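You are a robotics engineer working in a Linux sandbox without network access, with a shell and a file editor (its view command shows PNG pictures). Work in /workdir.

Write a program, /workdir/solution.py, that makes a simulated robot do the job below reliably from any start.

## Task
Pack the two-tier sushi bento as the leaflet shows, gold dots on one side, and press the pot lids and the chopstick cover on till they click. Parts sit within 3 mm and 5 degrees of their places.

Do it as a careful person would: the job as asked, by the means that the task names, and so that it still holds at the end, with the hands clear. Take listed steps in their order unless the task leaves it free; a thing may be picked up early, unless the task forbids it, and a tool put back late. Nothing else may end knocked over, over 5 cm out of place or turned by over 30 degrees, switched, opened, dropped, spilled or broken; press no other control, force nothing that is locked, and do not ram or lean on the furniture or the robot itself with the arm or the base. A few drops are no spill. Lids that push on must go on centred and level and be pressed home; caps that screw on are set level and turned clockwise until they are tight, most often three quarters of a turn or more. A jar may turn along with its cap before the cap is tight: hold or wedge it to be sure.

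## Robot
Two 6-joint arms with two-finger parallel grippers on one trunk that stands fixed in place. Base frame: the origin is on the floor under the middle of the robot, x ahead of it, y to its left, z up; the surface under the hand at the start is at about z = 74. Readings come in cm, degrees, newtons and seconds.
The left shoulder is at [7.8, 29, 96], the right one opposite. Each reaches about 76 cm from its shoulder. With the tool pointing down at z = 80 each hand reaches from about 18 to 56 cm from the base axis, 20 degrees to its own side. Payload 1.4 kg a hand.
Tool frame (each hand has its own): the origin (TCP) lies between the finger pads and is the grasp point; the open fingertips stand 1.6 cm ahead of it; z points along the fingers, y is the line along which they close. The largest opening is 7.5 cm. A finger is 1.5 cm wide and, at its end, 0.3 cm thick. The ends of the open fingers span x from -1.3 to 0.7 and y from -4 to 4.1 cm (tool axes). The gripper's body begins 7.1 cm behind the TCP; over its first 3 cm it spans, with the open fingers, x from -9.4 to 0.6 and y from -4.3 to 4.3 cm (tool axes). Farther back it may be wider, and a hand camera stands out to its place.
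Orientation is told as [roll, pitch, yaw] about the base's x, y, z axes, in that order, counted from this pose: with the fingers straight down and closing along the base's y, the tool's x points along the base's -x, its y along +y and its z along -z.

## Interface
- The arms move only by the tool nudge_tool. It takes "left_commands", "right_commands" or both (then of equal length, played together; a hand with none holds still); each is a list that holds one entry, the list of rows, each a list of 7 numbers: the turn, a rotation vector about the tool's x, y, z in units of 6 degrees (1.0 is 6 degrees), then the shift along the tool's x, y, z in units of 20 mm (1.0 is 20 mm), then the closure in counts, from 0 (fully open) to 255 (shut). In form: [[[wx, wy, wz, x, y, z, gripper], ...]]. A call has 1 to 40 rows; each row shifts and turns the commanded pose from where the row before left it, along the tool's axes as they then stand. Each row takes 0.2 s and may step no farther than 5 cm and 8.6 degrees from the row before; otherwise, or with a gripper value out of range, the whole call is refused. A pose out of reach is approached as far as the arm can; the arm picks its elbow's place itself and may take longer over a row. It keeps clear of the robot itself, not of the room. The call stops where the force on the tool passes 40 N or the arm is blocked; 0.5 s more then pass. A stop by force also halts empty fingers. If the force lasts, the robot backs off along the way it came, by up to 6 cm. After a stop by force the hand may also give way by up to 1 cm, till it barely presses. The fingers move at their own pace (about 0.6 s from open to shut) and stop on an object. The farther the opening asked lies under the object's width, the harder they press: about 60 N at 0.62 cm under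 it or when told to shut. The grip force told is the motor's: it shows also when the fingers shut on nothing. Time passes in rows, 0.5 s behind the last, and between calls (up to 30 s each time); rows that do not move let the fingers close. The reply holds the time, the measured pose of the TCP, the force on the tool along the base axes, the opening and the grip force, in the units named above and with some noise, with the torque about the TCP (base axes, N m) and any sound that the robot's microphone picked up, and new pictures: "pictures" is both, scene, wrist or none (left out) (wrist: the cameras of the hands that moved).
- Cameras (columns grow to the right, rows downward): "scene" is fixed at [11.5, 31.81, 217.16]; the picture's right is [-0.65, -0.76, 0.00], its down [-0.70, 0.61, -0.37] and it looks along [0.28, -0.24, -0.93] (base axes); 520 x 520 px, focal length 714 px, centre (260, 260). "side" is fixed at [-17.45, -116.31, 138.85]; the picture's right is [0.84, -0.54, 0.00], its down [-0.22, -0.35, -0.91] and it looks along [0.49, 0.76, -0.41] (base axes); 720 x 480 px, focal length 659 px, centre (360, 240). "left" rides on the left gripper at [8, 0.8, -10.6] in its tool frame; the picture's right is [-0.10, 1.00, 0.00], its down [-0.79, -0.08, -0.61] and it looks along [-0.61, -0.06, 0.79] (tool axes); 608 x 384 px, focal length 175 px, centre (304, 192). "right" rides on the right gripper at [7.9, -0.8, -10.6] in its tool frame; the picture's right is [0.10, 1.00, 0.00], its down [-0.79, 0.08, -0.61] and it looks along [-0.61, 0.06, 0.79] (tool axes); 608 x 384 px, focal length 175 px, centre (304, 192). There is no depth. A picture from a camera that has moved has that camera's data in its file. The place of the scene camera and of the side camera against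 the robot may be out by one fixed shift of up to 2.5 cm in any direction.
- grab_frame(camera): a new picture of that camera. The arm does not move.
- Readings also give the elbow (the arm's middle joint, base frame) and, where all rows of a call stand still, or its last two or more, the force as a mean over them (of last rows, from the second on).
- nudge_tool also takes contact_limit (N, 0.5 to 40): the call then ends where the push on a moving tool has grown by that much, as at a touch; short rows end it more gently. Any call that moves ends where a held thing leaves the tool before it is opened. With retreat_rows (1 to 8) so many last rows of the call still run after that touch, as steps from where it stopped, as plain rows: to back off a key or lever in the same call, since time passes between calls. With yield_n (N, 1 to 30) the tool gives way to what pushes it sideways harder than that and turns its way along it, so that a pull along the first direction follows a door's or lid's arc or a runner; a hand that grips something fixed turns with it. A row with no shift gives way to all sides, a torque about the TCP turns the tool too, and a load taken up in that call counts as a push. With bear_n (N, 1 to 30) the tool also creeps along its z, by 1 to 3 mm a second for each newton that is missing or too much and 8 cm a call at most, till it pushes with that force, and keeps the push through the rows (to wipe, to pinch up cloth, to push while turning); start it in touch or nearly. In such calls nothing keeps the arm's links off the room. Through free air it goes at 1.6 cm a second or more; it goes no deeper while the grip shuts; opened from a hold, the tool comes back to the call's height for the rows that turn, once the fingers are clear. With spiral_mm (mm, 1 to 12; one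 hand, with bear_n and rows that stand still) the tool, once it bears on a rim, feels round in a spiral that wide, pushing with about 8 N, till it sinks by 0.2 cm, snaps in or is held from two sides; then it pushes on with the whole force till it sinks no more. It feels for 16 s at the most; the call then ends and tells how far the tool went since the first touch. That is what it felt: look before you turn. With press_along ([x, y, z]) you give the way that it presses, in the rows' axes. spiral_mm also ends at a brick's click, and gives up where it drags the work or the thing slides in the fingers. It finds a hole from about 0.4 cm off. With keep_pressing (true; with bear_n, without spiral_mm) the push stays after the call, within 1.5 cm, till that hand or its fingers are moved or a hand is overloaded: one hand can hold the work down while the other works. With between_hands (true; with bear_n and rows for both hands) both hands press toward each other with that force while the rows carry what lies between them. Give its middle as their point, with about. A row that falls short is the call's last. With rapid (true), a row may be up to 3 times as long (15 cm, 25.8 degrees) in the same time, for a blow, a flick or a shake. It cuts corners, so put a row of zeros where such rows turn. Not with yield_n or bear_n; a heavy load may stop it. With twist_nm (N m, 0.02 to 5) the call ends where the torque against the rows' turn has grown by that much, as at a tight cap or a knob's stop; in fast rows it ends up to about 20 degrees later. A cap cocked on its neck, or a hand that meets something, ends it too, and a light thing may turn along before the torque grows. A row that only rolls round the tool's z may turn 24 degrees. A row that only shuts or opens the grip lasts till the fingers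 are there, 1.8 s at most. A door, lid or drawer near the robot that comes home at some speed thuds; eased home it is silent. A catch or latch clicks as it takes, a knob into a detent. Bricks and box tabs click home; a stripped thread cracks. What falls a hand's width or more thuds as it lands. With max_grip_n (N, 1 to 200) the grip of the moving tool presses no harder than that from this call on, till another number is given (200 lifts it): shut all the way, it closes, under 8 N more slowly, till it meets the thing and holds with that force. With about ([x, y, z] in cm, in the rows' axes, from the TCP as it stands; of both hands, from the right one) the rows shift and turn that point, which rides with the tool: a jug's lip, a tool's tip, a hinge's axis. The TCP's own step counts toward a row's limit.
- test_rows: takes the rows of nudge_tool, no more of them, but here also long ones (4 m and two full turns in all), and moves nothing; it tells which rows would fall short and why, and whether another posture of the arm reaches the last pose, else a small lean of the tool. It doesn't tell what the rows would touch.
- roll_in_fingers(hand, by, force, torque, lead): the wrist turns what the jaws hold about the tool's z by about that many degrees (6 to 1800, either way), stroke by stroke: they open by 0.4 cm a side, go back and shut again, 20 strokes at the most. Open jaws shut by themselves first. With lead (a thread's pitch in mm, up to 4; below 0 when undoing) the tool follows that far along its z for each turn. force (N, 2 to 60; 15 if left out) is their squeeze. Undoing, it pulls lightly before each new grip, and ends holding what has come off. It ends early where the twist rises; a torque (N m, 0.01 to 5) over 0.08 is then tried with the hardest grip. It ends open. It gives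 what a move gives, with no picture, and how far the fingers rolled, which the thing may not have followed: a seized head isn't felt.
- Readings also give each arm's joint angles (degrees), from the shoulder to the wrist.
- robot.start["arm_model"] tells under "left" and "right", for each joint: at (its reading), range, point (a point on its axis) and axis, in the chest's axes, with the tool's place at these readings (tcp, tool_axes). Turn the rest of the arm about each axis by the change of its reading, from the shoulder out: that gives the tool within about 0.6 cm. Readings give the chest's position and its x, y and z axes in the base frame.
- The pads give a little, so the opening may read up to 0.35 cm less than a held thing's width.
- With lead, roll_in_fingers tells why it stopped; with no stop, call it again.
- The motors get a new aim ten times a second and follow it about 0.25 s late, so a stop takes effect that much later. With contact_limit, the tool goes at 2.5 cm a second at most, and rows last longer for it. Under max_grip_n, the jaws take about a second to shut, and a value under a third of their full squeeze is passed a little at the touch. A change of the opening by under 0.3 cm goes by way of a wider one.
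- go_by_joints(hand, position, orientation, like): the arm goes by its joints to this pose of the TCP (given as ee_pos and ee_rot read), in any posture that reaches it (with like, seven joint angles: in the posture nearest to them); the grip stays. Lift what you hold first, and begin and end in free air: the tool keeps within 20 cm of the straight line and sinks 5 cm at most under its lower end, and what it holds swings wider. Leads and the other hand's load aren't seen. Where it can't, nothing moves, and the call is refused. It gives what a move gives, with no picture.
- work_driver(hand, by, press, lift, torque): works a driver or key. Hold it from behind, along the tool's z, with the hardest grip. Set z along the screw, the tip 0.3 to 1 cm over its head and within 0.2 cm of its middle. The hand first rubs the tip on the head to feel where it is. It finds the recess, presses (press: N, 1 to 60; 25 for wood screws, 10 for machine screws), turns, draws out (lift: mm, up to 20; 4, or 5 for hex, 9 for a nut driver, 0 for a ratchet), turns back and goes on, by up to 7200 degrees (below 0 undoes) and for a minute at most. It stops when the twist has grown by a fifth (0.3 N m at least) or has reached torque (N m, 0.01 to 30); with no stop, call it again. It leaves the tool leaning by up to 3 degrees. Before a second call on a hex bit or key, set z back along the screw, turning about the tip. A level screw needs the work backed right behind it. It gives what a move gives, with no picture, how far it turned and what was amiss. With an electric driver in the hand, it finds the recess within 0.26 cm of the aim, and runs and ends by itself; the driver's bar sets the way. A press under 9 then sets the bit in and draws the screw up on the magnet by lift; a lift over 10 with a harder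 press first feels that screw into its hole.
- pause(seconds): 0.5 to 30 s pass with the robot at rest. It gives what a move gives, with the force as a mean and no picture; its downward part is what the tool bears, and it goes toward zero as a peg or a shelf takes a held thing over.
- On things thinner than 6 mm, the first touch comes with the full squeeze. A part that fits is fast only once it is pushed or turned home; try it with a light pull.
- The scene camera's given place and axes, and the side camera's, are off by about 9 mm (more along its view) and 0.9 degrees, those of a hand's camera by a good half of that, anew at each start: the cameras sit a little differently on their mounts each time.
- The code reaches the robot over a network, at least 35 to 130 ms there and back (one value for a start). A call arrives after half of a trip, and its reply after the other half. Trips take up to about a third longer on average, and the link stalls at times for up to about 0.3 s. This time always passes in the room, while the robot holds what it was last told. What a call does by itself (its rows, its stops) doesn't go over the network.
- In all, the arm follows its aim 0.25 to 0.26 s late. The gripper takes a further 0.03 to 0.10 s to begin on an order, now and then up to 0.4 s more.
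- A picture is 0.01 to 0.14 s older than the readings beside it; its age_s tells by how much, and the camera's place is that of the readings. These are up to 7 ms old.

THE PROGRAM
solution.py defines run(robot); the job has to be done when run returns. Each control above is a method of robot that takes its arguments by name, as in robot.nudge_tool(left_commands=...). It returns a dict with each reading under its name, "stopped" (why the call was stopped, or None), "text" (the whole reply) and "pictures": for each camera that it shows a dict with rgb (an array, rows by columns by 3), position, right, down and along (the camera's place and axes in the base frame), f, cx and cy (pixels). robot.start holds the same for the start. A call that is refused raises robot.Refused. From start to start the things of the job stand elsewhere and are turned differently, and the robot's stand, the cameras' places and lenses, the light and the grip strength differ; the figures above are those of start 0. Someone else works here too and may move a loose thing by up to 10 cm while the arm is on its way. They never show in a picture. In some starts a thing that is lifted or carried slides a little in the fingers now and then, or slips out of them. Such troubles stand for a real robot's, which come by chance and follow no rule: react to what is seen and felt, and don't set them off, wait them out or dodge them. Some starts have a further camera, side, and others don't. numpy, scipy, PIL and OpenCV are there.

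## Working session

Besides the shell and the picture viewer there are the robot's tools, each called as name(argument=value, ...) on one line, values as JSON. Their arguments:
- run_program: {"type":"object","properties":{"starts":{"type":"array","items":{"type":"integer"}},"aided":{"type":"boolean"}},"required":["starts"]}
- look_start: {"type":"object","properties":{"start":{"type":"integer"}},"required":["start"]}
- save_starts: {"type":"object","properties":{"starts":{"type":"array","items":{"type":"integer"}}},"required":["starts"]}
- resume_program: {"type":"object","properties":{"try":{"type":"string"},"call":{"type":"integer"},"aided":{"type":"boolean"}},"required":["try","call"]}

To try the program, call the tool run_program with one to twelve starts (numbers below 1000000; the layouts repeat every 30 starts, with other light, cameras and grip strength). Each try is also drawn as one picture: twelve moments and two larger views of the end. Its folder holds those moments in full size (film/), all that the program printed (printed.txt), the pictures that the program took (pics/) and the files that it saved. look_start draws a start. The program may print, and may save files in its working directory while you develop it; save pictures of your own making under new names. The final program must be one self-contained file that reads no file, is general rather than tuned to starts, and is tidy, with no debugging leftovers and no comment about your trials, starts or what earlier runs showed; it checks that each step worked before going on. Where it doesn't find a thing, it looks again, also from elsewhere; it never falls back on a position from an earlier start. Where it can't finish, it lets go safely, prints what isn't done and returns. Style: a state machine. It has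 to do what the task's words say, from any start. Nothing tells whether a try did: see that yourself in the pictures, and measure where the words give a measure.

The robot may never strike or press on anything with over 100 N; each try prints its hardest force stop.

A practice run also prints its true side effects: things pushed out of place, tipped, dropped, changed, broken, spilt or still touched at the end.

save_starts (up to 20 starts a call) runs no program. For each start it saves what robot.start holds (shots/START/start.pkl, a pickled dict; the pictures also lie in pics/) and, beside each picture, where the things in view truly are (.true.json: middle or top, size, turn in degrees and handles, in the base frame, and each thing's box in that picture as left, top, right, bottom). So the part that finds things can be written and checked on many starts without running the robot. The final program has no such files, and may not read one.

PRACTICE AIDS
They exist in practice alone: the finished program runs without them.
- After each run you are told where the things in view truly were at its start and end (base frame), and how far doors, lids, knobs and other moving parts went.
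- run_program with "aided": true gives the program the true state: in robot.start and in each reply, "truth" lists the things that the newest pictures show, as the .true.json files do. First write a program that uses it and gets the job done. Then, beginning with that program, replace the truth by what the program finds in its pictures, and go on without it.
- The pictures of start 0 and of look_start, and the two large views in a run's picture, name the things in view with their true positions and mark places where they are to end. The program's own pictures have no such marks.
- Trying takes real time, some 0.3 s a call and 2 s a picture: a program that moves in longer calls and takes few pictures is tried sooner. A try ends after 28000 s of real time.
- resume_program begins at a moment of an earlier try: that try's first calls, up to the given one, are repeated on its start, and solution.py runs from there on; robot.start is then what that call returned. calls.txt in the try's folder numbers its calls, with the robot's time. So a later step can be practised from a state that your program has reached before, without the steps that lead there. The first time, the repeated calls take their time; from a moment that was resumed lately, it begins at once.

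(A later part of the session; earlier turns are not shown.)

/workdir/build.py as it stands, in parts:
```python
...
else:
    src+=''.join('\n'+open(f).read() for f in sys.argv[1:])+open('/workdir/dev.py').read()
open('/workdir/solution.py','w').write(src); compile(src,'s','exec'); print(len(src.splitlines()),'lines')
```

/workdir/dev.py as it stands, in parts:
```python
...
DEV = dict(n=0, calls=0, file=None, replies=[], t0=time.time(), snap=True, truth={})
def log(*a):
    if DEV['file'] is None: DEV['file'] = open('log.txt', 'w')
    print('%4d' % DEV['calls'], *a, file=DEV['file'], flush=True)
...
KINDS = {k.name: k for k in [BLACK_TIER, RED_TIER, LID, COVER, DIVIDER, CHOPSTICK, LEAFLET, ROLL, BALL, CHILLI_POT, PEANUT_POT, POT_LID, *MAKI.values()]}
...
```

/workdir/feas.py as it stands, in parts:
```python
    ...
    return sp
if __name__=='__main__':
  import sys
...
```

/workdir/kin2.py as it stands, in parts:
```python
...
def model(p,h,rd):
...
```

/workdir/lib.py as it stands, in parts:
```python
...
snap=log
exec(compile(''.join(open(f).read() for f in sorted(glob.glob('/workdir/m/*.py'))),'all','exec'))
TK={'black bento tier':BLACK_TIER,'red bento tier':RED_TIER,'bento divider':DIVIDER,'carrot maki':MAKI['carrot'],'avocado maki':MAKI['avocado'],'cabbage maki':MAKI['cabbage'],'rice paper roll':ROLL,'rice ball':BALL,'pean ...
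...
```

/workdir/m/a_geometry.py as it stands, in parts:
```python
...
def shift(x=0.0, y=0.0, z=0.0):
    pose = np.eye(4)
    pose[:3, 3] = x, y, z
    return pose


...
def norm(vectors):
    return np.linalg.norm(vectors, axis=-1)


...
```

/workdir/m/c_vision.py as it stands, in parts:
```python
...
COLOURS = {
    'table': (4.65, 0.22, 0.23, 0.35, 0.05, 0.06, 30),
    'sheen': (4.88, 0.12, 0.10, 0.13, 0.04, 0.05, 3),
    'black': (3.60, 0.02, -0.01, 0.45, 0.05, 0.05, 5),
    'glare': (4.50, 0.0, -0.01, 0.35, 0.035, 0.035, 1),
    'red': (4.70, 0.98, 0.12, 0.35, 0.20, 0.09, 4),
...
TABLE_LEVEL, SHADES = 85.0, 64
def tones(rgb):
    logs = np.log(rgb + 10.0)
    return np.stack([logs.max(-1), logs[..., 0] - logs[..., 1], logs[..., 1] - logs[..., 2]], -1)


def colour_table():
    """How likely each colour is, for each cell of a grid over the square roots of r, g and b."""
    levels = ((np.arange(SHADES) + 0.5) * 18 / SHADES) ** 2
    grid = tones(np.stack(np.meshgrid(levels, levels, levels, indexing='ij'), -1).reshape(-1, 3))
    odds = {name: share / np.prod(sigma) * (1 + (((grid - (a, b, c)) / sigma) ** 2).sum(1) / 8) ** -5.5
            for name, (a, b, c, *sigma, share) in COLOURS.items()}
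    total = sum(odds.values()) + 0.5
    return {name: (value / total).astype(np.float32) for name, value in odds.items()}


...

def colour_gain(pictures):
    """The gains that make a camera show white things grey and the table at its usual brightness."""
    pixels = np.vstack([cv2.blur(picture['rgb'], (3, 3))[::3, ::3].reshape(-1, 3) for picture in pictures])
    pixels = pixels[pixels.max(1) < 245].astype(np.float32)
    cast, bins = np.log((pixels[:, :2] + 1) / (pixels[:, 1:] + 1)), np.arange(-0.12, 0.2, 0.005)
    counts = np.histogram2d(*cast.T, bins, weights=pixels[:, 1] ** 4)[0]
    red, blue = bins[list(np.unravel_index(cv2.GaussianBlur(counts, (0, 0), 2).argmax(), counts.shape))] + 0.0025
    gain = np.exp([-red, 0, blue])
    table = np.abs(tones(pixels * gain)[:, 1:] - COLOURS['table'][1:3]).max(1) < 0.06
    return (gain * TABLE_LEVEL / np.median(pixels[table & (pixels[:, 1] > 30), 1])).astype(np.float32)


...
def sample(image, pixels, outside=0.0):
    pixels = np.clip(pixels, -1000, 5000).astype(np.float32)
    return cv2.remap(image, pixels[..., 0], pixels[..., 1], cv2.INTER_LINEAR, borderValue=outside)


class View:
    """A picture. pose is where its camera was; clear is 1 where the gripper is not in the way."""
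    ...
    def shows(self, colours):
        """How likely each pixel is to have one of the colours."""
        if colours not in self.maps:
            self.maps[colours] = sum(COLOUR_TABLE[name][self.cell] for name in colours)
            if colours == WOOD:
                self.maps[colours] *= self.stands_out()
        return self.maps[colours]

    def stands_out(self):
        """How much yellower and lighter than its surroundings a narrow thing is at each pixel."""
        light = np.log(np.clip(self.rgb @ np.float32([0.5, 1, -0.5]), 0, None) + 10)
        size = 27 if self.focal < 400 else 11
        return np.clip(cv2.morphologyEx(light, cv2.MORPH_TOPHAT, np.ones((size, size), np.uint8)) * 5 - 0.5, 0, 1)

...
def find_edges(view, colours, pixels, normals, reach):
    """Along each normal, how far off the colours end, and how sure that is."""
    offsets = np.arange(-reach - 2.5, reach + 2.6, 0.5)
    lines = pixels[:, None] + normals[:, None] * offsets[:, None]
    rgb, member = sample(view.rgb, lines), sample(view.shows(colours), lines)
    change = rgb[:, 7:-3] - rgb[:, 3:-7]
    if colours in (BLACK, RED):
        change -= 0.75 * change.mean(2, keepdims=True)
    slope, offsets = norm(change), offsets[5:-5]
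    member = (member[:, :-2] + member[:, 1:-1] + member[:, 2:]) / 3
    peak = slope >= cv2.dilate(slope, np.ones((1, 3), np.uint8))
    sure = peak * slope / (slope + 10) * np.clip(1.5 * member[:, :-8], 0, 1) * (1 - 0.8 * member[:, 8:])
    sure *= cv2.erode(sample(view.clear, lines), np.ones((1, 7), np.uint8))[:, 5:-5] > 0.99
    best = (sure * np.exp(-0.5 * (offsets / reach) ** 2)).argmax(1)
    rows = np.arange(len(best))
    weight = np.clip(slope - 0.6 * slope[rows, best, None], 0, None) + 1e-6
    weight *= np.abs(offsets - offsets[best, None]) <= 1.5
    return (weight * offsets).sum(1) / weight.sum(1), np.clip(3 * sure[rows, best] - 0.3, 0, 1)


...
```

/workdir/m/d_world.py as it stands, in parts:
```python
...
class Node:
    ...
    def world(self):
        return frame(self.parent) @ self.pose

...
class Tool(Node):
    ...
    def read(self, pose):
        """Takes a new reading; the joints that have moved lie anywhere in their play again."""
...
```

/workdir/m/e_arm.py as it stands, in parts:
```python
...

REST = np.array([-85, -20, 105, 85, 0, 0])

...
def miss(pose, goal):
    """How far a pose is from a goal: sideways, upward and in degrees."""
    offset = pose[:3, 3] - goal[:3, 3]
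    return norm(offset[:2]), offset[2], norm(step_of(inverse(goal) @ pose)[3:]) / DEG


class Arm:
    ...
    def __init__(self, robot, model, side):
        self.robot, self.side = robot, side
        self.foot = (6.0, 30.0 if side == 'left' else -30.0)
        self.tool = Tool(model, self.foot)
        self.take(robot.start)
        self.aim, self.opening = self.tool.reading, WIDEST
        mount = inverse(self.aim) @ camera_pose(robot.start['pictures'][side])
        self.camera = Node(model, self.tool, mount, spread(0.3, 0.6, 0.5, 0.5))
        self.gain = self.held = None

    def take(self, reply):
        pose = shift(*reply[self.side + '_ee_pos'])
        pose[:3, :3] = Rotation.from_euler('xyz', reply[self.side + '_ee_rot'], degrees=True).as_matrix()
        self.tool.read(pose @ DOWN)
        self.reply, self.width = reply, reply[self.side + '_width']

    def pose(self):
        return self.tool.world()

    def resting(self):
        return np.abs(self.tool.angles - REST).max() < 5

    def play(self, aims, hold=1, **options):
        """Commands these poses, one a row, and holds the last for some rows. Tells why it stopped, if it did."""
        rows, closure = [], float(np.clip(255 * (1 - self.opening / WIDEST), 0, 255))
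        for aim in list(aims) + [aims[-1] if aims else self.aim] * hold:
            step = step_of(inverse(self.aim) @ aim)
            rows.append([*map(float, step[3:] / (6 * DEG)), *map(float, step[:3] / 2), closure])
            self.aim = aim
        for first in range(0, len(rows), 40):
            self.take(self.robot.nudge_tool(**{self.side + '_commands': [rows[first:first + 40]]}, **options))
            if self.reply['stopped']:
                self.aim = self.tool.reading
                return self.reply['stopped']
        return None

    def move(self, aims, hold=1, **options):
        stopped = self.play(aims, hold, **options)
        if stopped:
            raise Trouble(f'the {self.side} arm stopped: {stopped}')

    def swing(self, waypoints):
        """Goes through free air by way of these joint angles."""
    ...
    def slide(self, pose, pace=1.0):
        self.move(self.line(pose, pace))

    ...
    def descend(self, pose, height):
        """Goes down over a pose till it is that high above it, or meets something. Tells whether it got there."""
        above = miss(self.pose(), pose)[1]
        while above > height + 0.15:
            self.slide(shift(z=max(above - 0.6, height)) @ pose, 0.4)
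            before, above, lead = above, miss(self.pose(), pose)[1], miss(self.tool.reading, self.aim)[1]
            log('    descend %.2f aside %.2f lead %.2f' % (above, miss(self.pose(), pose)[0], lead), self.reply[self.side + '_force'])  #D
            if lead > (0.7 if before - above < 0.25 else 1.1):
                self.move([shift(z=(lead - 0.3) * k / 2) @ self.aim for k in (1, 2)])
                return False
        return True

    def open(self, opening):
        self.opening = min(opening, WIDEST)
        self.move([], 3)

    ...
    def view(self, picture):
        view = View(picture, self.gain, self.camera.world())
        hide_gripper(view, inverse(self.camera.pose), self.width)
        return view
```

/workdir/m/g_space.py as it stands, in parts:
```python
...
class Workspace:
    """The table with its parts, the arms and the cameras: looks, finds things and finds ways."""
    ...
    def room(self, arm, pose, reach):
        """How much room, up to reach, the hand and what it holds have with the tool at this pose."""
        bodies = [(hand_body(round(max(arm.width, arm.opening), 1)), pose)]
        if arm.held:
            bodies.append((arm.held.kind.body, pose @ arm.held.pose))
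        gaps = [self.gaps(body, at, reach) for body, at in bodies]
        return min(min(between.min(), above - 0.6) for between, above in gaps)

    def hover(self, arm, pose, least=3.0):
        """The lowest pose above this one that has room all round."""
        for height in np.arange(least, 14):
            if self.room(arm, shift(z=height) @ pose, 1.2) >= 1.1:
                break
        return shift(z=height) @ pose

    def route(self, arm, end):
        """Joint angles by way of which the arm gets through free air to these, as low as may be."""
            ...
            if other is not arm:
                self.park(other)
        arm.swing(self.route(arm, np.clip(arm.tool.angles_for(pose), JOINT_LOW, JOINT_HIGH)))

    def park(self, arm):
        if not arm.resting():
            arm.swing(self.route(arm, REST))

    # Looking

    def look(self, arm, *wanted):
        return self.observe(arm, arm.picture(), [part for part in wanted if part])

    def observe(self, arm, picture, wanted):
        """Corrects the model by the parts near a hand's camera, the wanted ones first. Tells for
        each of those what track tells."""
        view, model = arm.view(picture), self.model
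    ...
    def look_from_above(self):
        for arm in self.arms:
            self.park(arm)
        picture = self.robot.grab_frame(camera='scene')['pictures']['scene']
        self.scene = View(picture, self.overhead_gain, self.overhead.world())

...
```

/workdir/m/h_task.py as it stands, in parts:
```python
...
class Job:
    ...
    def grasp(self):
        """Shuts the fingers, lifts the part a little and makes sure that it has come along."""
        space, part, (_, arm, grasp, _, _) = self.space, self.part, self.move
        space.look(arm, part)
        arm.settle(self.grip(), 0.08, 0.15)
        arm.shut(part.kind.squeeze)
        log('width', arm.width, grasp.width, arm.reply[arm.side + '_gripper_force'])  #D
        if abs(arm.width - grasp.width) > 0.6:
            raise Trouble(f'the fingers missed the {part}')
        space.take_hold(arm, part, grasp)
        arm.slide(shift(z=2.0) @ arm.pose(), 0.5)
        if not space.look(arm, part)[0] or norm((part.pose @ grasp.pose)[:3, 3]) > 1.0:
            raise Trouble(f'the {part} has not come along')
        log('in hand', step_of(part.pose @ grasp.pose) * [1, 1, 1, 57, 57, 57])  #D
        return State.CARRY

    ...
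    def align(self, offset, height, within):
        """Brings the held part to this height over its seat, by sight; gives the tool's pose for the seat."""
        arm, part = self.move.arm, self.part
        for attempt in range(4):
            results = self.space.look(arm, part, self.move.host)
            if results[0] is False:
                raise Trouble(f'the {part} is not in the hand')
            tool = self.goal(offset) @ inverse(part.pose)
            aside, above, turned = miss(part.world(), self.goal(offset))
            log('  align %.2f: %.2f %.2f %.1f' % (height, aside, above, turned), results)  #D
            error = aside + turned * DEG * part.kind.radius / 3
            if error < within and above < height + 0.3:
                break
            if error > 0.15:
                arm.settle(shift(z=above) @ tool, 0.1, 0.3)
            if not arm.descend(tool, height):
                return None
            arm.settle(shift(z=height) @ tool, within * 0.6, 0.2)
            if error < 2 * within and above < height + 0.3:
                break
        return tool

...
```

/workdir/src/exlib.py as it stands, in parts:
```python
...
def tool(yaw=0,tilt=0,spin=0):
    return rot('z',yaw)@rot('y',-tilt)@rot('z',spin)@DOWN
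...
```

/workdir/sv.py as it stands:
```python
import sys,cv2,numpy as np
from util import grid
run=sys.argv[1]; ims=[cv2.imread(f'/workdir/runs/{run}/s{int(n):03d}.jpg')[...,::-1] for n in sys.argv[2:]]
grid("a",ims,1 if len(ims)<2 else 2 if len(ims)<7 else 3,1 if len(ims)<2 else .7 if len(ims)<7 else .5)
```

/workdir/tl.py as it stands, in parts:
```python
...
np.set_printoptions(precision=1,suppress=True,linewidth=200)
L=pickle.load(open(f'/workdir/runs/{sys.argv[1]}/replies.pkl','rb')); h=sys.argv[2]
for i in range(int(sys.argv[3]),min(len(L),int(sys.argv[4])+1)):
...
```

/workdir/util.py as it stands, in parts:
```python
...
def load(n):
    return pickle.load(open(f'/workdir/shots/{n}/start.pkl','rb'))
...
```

View /workdir/v/a.png

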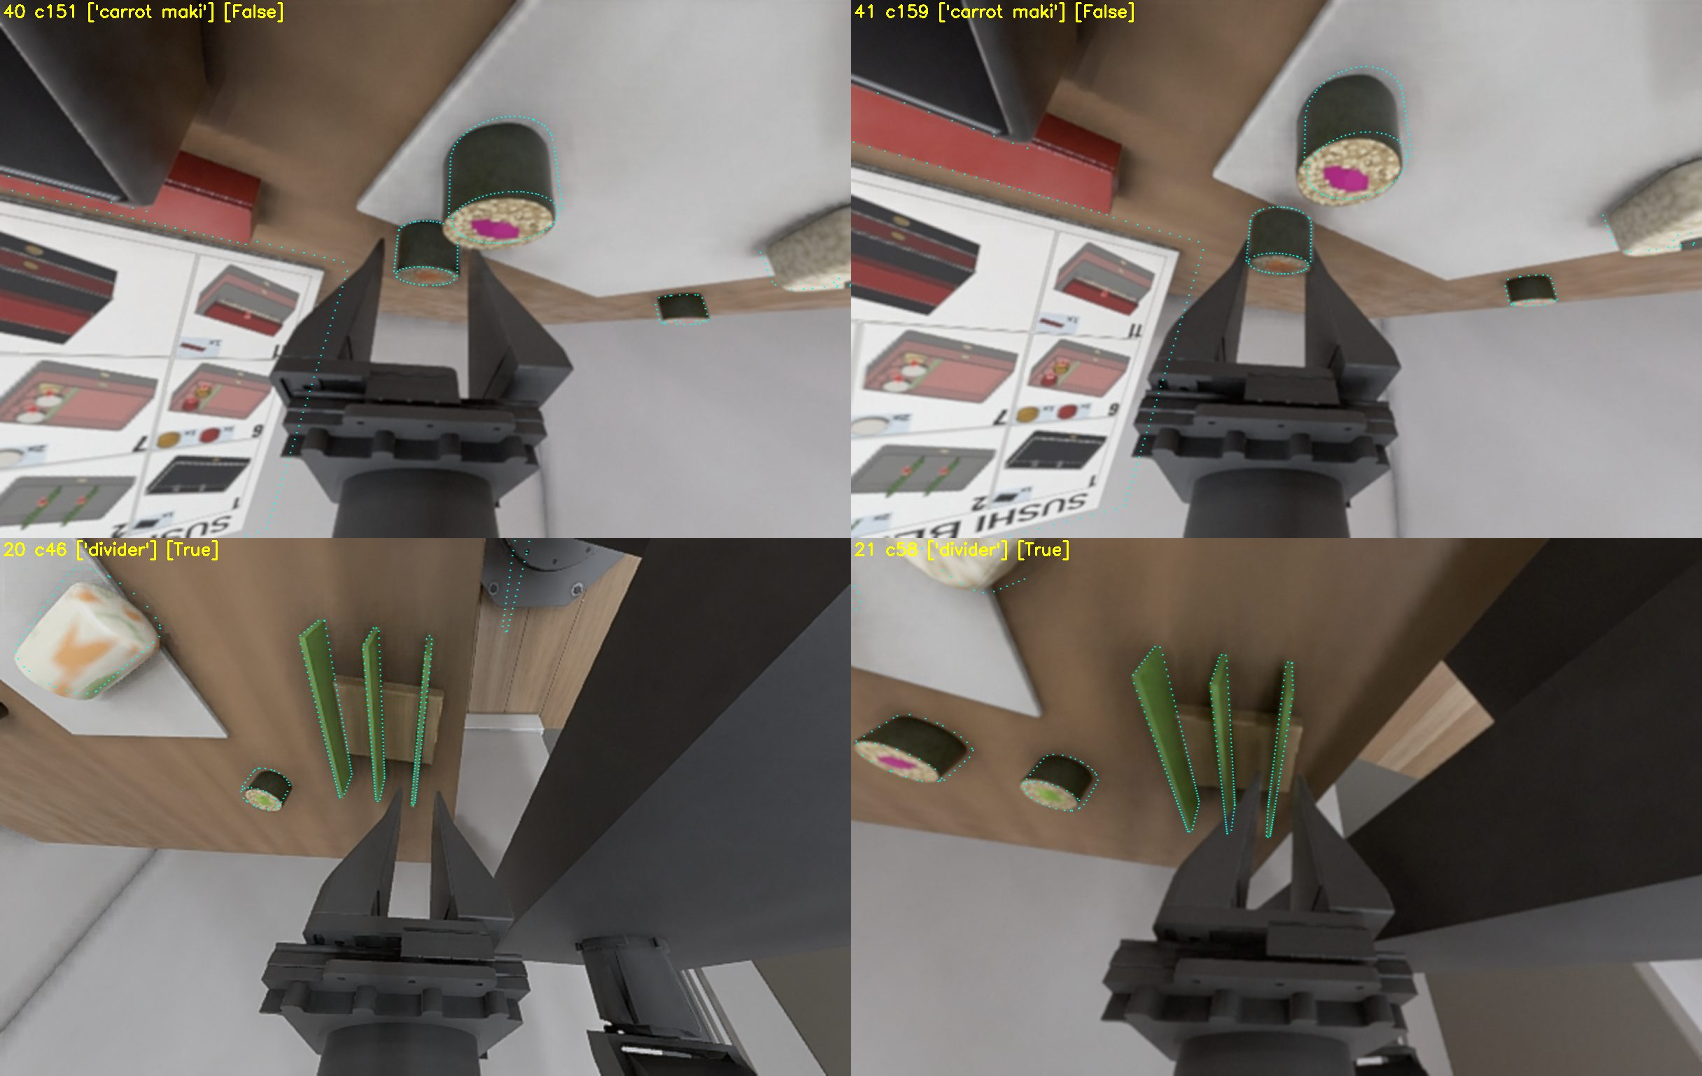

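```bash
cd /workdir && python3 - <<'E'
def sub(f,a,b):
    s=open(f).read(); assert a in s,(f,a); open(f,'w').write(s.replace(a,b,1))
def between(f,a,b,new):
    s=open(f).read(); i=s.index(a); j=s.index(b,i); open(f,'w').write(s[:i]+new+s[j:])
G='m/g_space.py'; H='m/h_task.py'; A='m/e_arm.py'; V='m/c_vision.py'
sub(A,'REST = np.array([-85, -20, 105, 85, 0, 0])','''# Joint angles at which an arm is out of the overhead camera's view, and out of the other arm's way.
ASIDE = np.array([-85, -20, 105, 85, 0, 0])
REST = {'right': ASIDE, 'left': np.array([12, -35, 112, 88, 0, 0])}''')
between(A,'    def resting(','    def play(','')
between(G,'    def park(','    # Looking','''    def park(self, arm, angles=None):
        angles = REST[arm.side] if angles is None else angles
        if np.abs(arm.tool.angles - angles).max() > 5:
            if self.room(arm, arm.pose(), 1.2) < 1.1:
                arm.slide(self.hover(arm, arm.pose(), 1))
            arm.swing(self.route(arm, angles))

''')
sub(G,'''            self.park(arm)
        picture''','''            self.park(arm, ASIDE)
        picture''')
between(A,'        above = miss(self.pose(), pose)[1]\n        while','        return True\n\n    def open','''        above, forces = miss(self.pose(), pose)[1], [self.reply[self.side + '_force'][2]]
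        while above > height + 0.15:
            self.slide(shift(z=max(above - 0.6, height)) @ pose, 0.4)
            before, above, lead = above, miss(self.pose(), pose)[1], miss(self.tool.reading, self.aim)[1]
            forces.append(self.reply[self.side + '_force'][2])
            log('    descend %.2f aside %.2f lead %.2f' % (above, miss(self.pose(), pose)[0], lead), self.reply[self.side + '_force'])  #D
            if lead > 1.3 or (before - above < 0.3 and lead > 0.6 and forces[-1] > np.median(forces[:-1]) + 2.5):
                self.move([shift(z=(lead - 0.35) * k / 2) @ self.aim for k in (1, 2)])
                return False
''')
between(V,'def colour_table','def colour_gain','''def colour_tables():
    """For each cell of a grid over the square roots of r, g and b: how likely each colour is, and how
    well the cell fits each colour if that may lie in shade."""
    levels = ((np.arange(SHADES) + 0.5) * 18 / SHADES) ** 2
    grid = tones(np.stack(np.meshgrid(levels, levels, levels, indexing='ij'), -1).reshape(-1, 3))
    odds, fits = {}, {}
    for name, (*mean, light, red, blue, share) in COLOURS.items():
        sigma = np.array([light, red, blue])
        odds[name] = share / sigma.prod() * (1 + (((grid - mean) / sigma) ** 2).sum(1) / 8) ** -5.5
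        shade = np.clip(grid[:, :1] - mean[0], -1.1, 0)
        shaded = tones(np.maximum(np.exp(mean[0] - np.array([0, mean[1], mean[1] + mean[2]])
                                         - max(0, -mean[1], -mean[1] - mean[2])) - 10, 0) * np.exp(1.1 * shade))
        fits[name] = np.exp(-(((grid - shaded) / (sigma + [0, 0.03, 0.03])) ** 2).sum(1) / 6).astype(np.float32)
    total = sum(odds.values()) + 0.5
    return {name: (value / total).astype(np.float32) for name, value in odds.items()}, fits


COLOUR_ODDS, COLOUR_FITS = colour_tables()


''')
sub(V,'COLOUR_TABLE[name]','COLOUR_ODDS[name]')
sub(V,'''    def stands_out(''','''    def may_show(self, colours):
        """Like shows, but also for the colours in shade."""
        if ('shaded', colours) not in self.maps:
            fits = [0.6 * COLOUR_FITS[name][self.cell] for name in colours if name in COLOUR_FITS]
            self.maps['shaded', colours] = np.max(fits + [self.shows(colours)], 0)
        return self.maps['shaded', colours]

    def stands_out(''')
between(V,"    rgb, member = sample","    change = rgb","""    rgb = sample(view.rgb, lines)
    inside, outside = (cv2.blur(sample(image, lines), (3, 1)) for image in (view.may_show(colours), view.shows(colours)))
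""")
sub(V,"    member = (member[:, :-2] + member[:, 1:-1] + member[:, 2:]) / 3\n","")
sub(V,"np.clip(1.5 * member[:, :-8], 0, 1) * (1 - 0.8 * member[:, 8:])","np.clip(1.5 * inside[:, 1:-9], 0, 1) * (1 - 0.8 * outside[:, 9:-1])")
sub(H,'''        if not space.look(arm, part)[0] or norm((part.pose @ grasp.pose)[:3, 3]) > 1.0:''','''        seen = space.look(arm, part)[0]
        if (not seen and grasp.width < 1) or norm((part.pose @ grasp.pose)[:3, 3]) > 1.0:''')
sub(H,'''            if results[0] is False:
''','''            if abs(arm.width - self.move.grasp.width) > 0.6:
''')
E
cat > rp.py <<'E'
"""replay: python3 rp.py RUN [upto]"""
import glob,sys,os,pickle,numpy as np
from PIL import Image
src=''.join(open(f).read() for f in sorted(glob.glob('/workdir/m/*.py')))+'\n'+open('/workdir/dev.py').read()
exec(compile(src,'all','exec'))
def recording(run):
    d='/workdir/runs/'+run; L=pickle.load(open(d+'/replies.pkl','rb')); E=pickle.load(open(d+'/events.pkl','rb'))
    files={c:sorted(glob.glob(f'{d}/pics/*_{c}.png')) for c in('scene','left','right','side')}
    R={}
    for n,a,o in L:
        R[o['call']]=o
        for c,p in o['pictures'].items(): p['file']=files[c].pop(0)
    return R,E
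def loaded(p):
    return dict(p,rgb=np.array(Image.open(p['file']))[...,:3])
def replay(run,upto=99999,snaps=False,each=None):
    R,E=recording(run); out='/tmp/rp/'+run; os.makedirs(out,exist_ok=True); os.chdir(out)
    for f in glob.glob('s*.jpg'): os.remove(f)
    DEV.update(n=0,calls=0,file=open('log.txt','w'),snap=snaps,truth={})
    class Rb: start=dict(R[0],pictures={c:loaded(p) for c,p in R[0]['pictures'].items()})
    sp=Workspace(Rb); now=0; arms={a.side:a for a in sp.arms}
    def dec(t):
        k,v=t
        if k=='P': return [n for n in sp.model.nodes if isinstance(n,Part)][v]
        if k=='A': return arms[v]
        if k=='K': return KINDS[v]
        if k=='L': return [dec(x) for x in v]
        if k=='pic': return loaded(next(iter(R[v]['pictures'].values())))
        if k=='reply': return R[v]
        if k=='V': return v
        return globals()[k](*v)
    A={o['call']:a for n,a,o in pickle.load(open(f'/workdir/runs/{run}/replies.pkl','rb'))}
    for call,name,args in E:
        if call>upto: break
        while now<call:
            now+=1; o=R[now]
            for s in arms:
                if s+'_commands' in A[now]: arms[s].take(o)
            if o.get('truth'): DEV['truth']=o['truth']['things'] if isinstance(o['truth'],dict) else o['truth']
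            if 'scene' in o['pictures']: sp.scene=View(loaded(o['pictures']['scene']),sp.overhead_gain,sp.overhead.world())
        DEV['calls']=call; a=[dec(x) for x in args]
        if each: each(sp,call,name,a,'before')
        try: r=getattr(sp,name)(*a)
        except Trouble as t: log('TROUBLE',t); r=None
        if each: each(sp,call,name,a,r)
    os.chdir('/workdir'); return sp
if __name__=='__main__': replay(sys.argv[1],int(sys.argv[2]) if sys.argv[2:] else 99999,1)
E
export OMP_NUM_THREADS=1; time python3 rp.py 014_start3; grep "^ 1[45][0-9] " /tmp/rp/014_start3/log.txt | cut -c1-110 | grep "maki"; sed -i "s#f'/workdir/runs/{run}/s#(f'/tmp/rp/{run[1:]}' if run[0]=='r' else f'/workdir/runs/{run}')+f'/s#" sv.py; python3 sv.py r014_start3 38 39 40 41
```

```text
 141     match carrot maki 77 0.94 chi 1 blur 3.6 [ 0.11 -0.11  0.17 -0.16 -0.02 -0.12]
 141     match cabbage maki 108 0.81 chi 1 blur 1.4 [-0.07 -0.05  0.07 -0.3   0.17 -0.55]
 141   snap 37 ['carrot maki'] [True]
 141     TRUTH carrot maki [ 0.27  0.35 -0.06] yaw -0.0 lean 1.7/0
 145     match carrot maki 74 0.91 chi 0 blur 2.9 [-0.02  0.02  0.   -0.12  0.1   0.79]
 145     match cabbage maki 108 0.78 chi 0 blur 1.0 [-0.02 -0.02  0.02 -0.07 -0.   -0.29]
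 145   snap 38 ['carrot maki'] [True]
 145     TRUTH carrot maki [ 0.27  0.36 -0.06] yaw 0.0 lean 1.5/0
 151     match carrot maki 67 0.94 chi 1 blur 3.4 [-0.03  0.16  0.16 -0.09  0.05  0.28]
 151     match cabbage maki 124 0.80 chi 3 blur 1.2 [-0.08 -0.03  0.08 -0.12  0.22 -0.18]
 151   snap 39 ['carrot maki'] [True]
 151     TRUTH carrot maki [ 0.26  0.32 -0.06] yaw -0.0 lean 1.3/0
 159     match carrot maki 53 0.87 chi 2 blur 3.3 [ 0.06  0.02  0.27  0.09 -1.44  0.5 ]
 159     match cabbage maki 115 0.85 chi 0 blur 2.6 [-0.04  0.03  0.04 -0.03  0.06  0.06]
 159   snap 40 ['carrot maki'] [True]
 159     TRUTH carrot maki [0.12 0.33 0.09] yaw -0.0 lean 1.8/1
real	0m12.280s
user	0m11.850s
sys	0m0.251s
[ WARN:0@0.051] global loadsave.cpp:275 findDecoder imread_('/tmp/rp/014_start3/s041.jpg'): can't open/read file: check file path/integrity
Traceback (most recent call last):
  File "/workdir/sv.py", line 3, in <module>
    run=sys.argv[1]; ims=[cv2.imread((f'/tmp/rp/{run[1:]}' if run[0]=='r' else f'/workdir/runs/{run}')+f'/s{int(n):03d}.jpg')[...,::-1] for n in sys.argv[2:]]
                          ~~~~~~~~~~~~~~~~~~~~~~~~~~~~~~~~~~~~~~~~~~~~~~~~~~~~~~~~~~~~~~~~~~~~~~~~~~~~~~~~~~~~~~~~~~~~~~~~~~~^^^^^^^^^^
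TypeError: 'NoneType' object is not subscriptable
```

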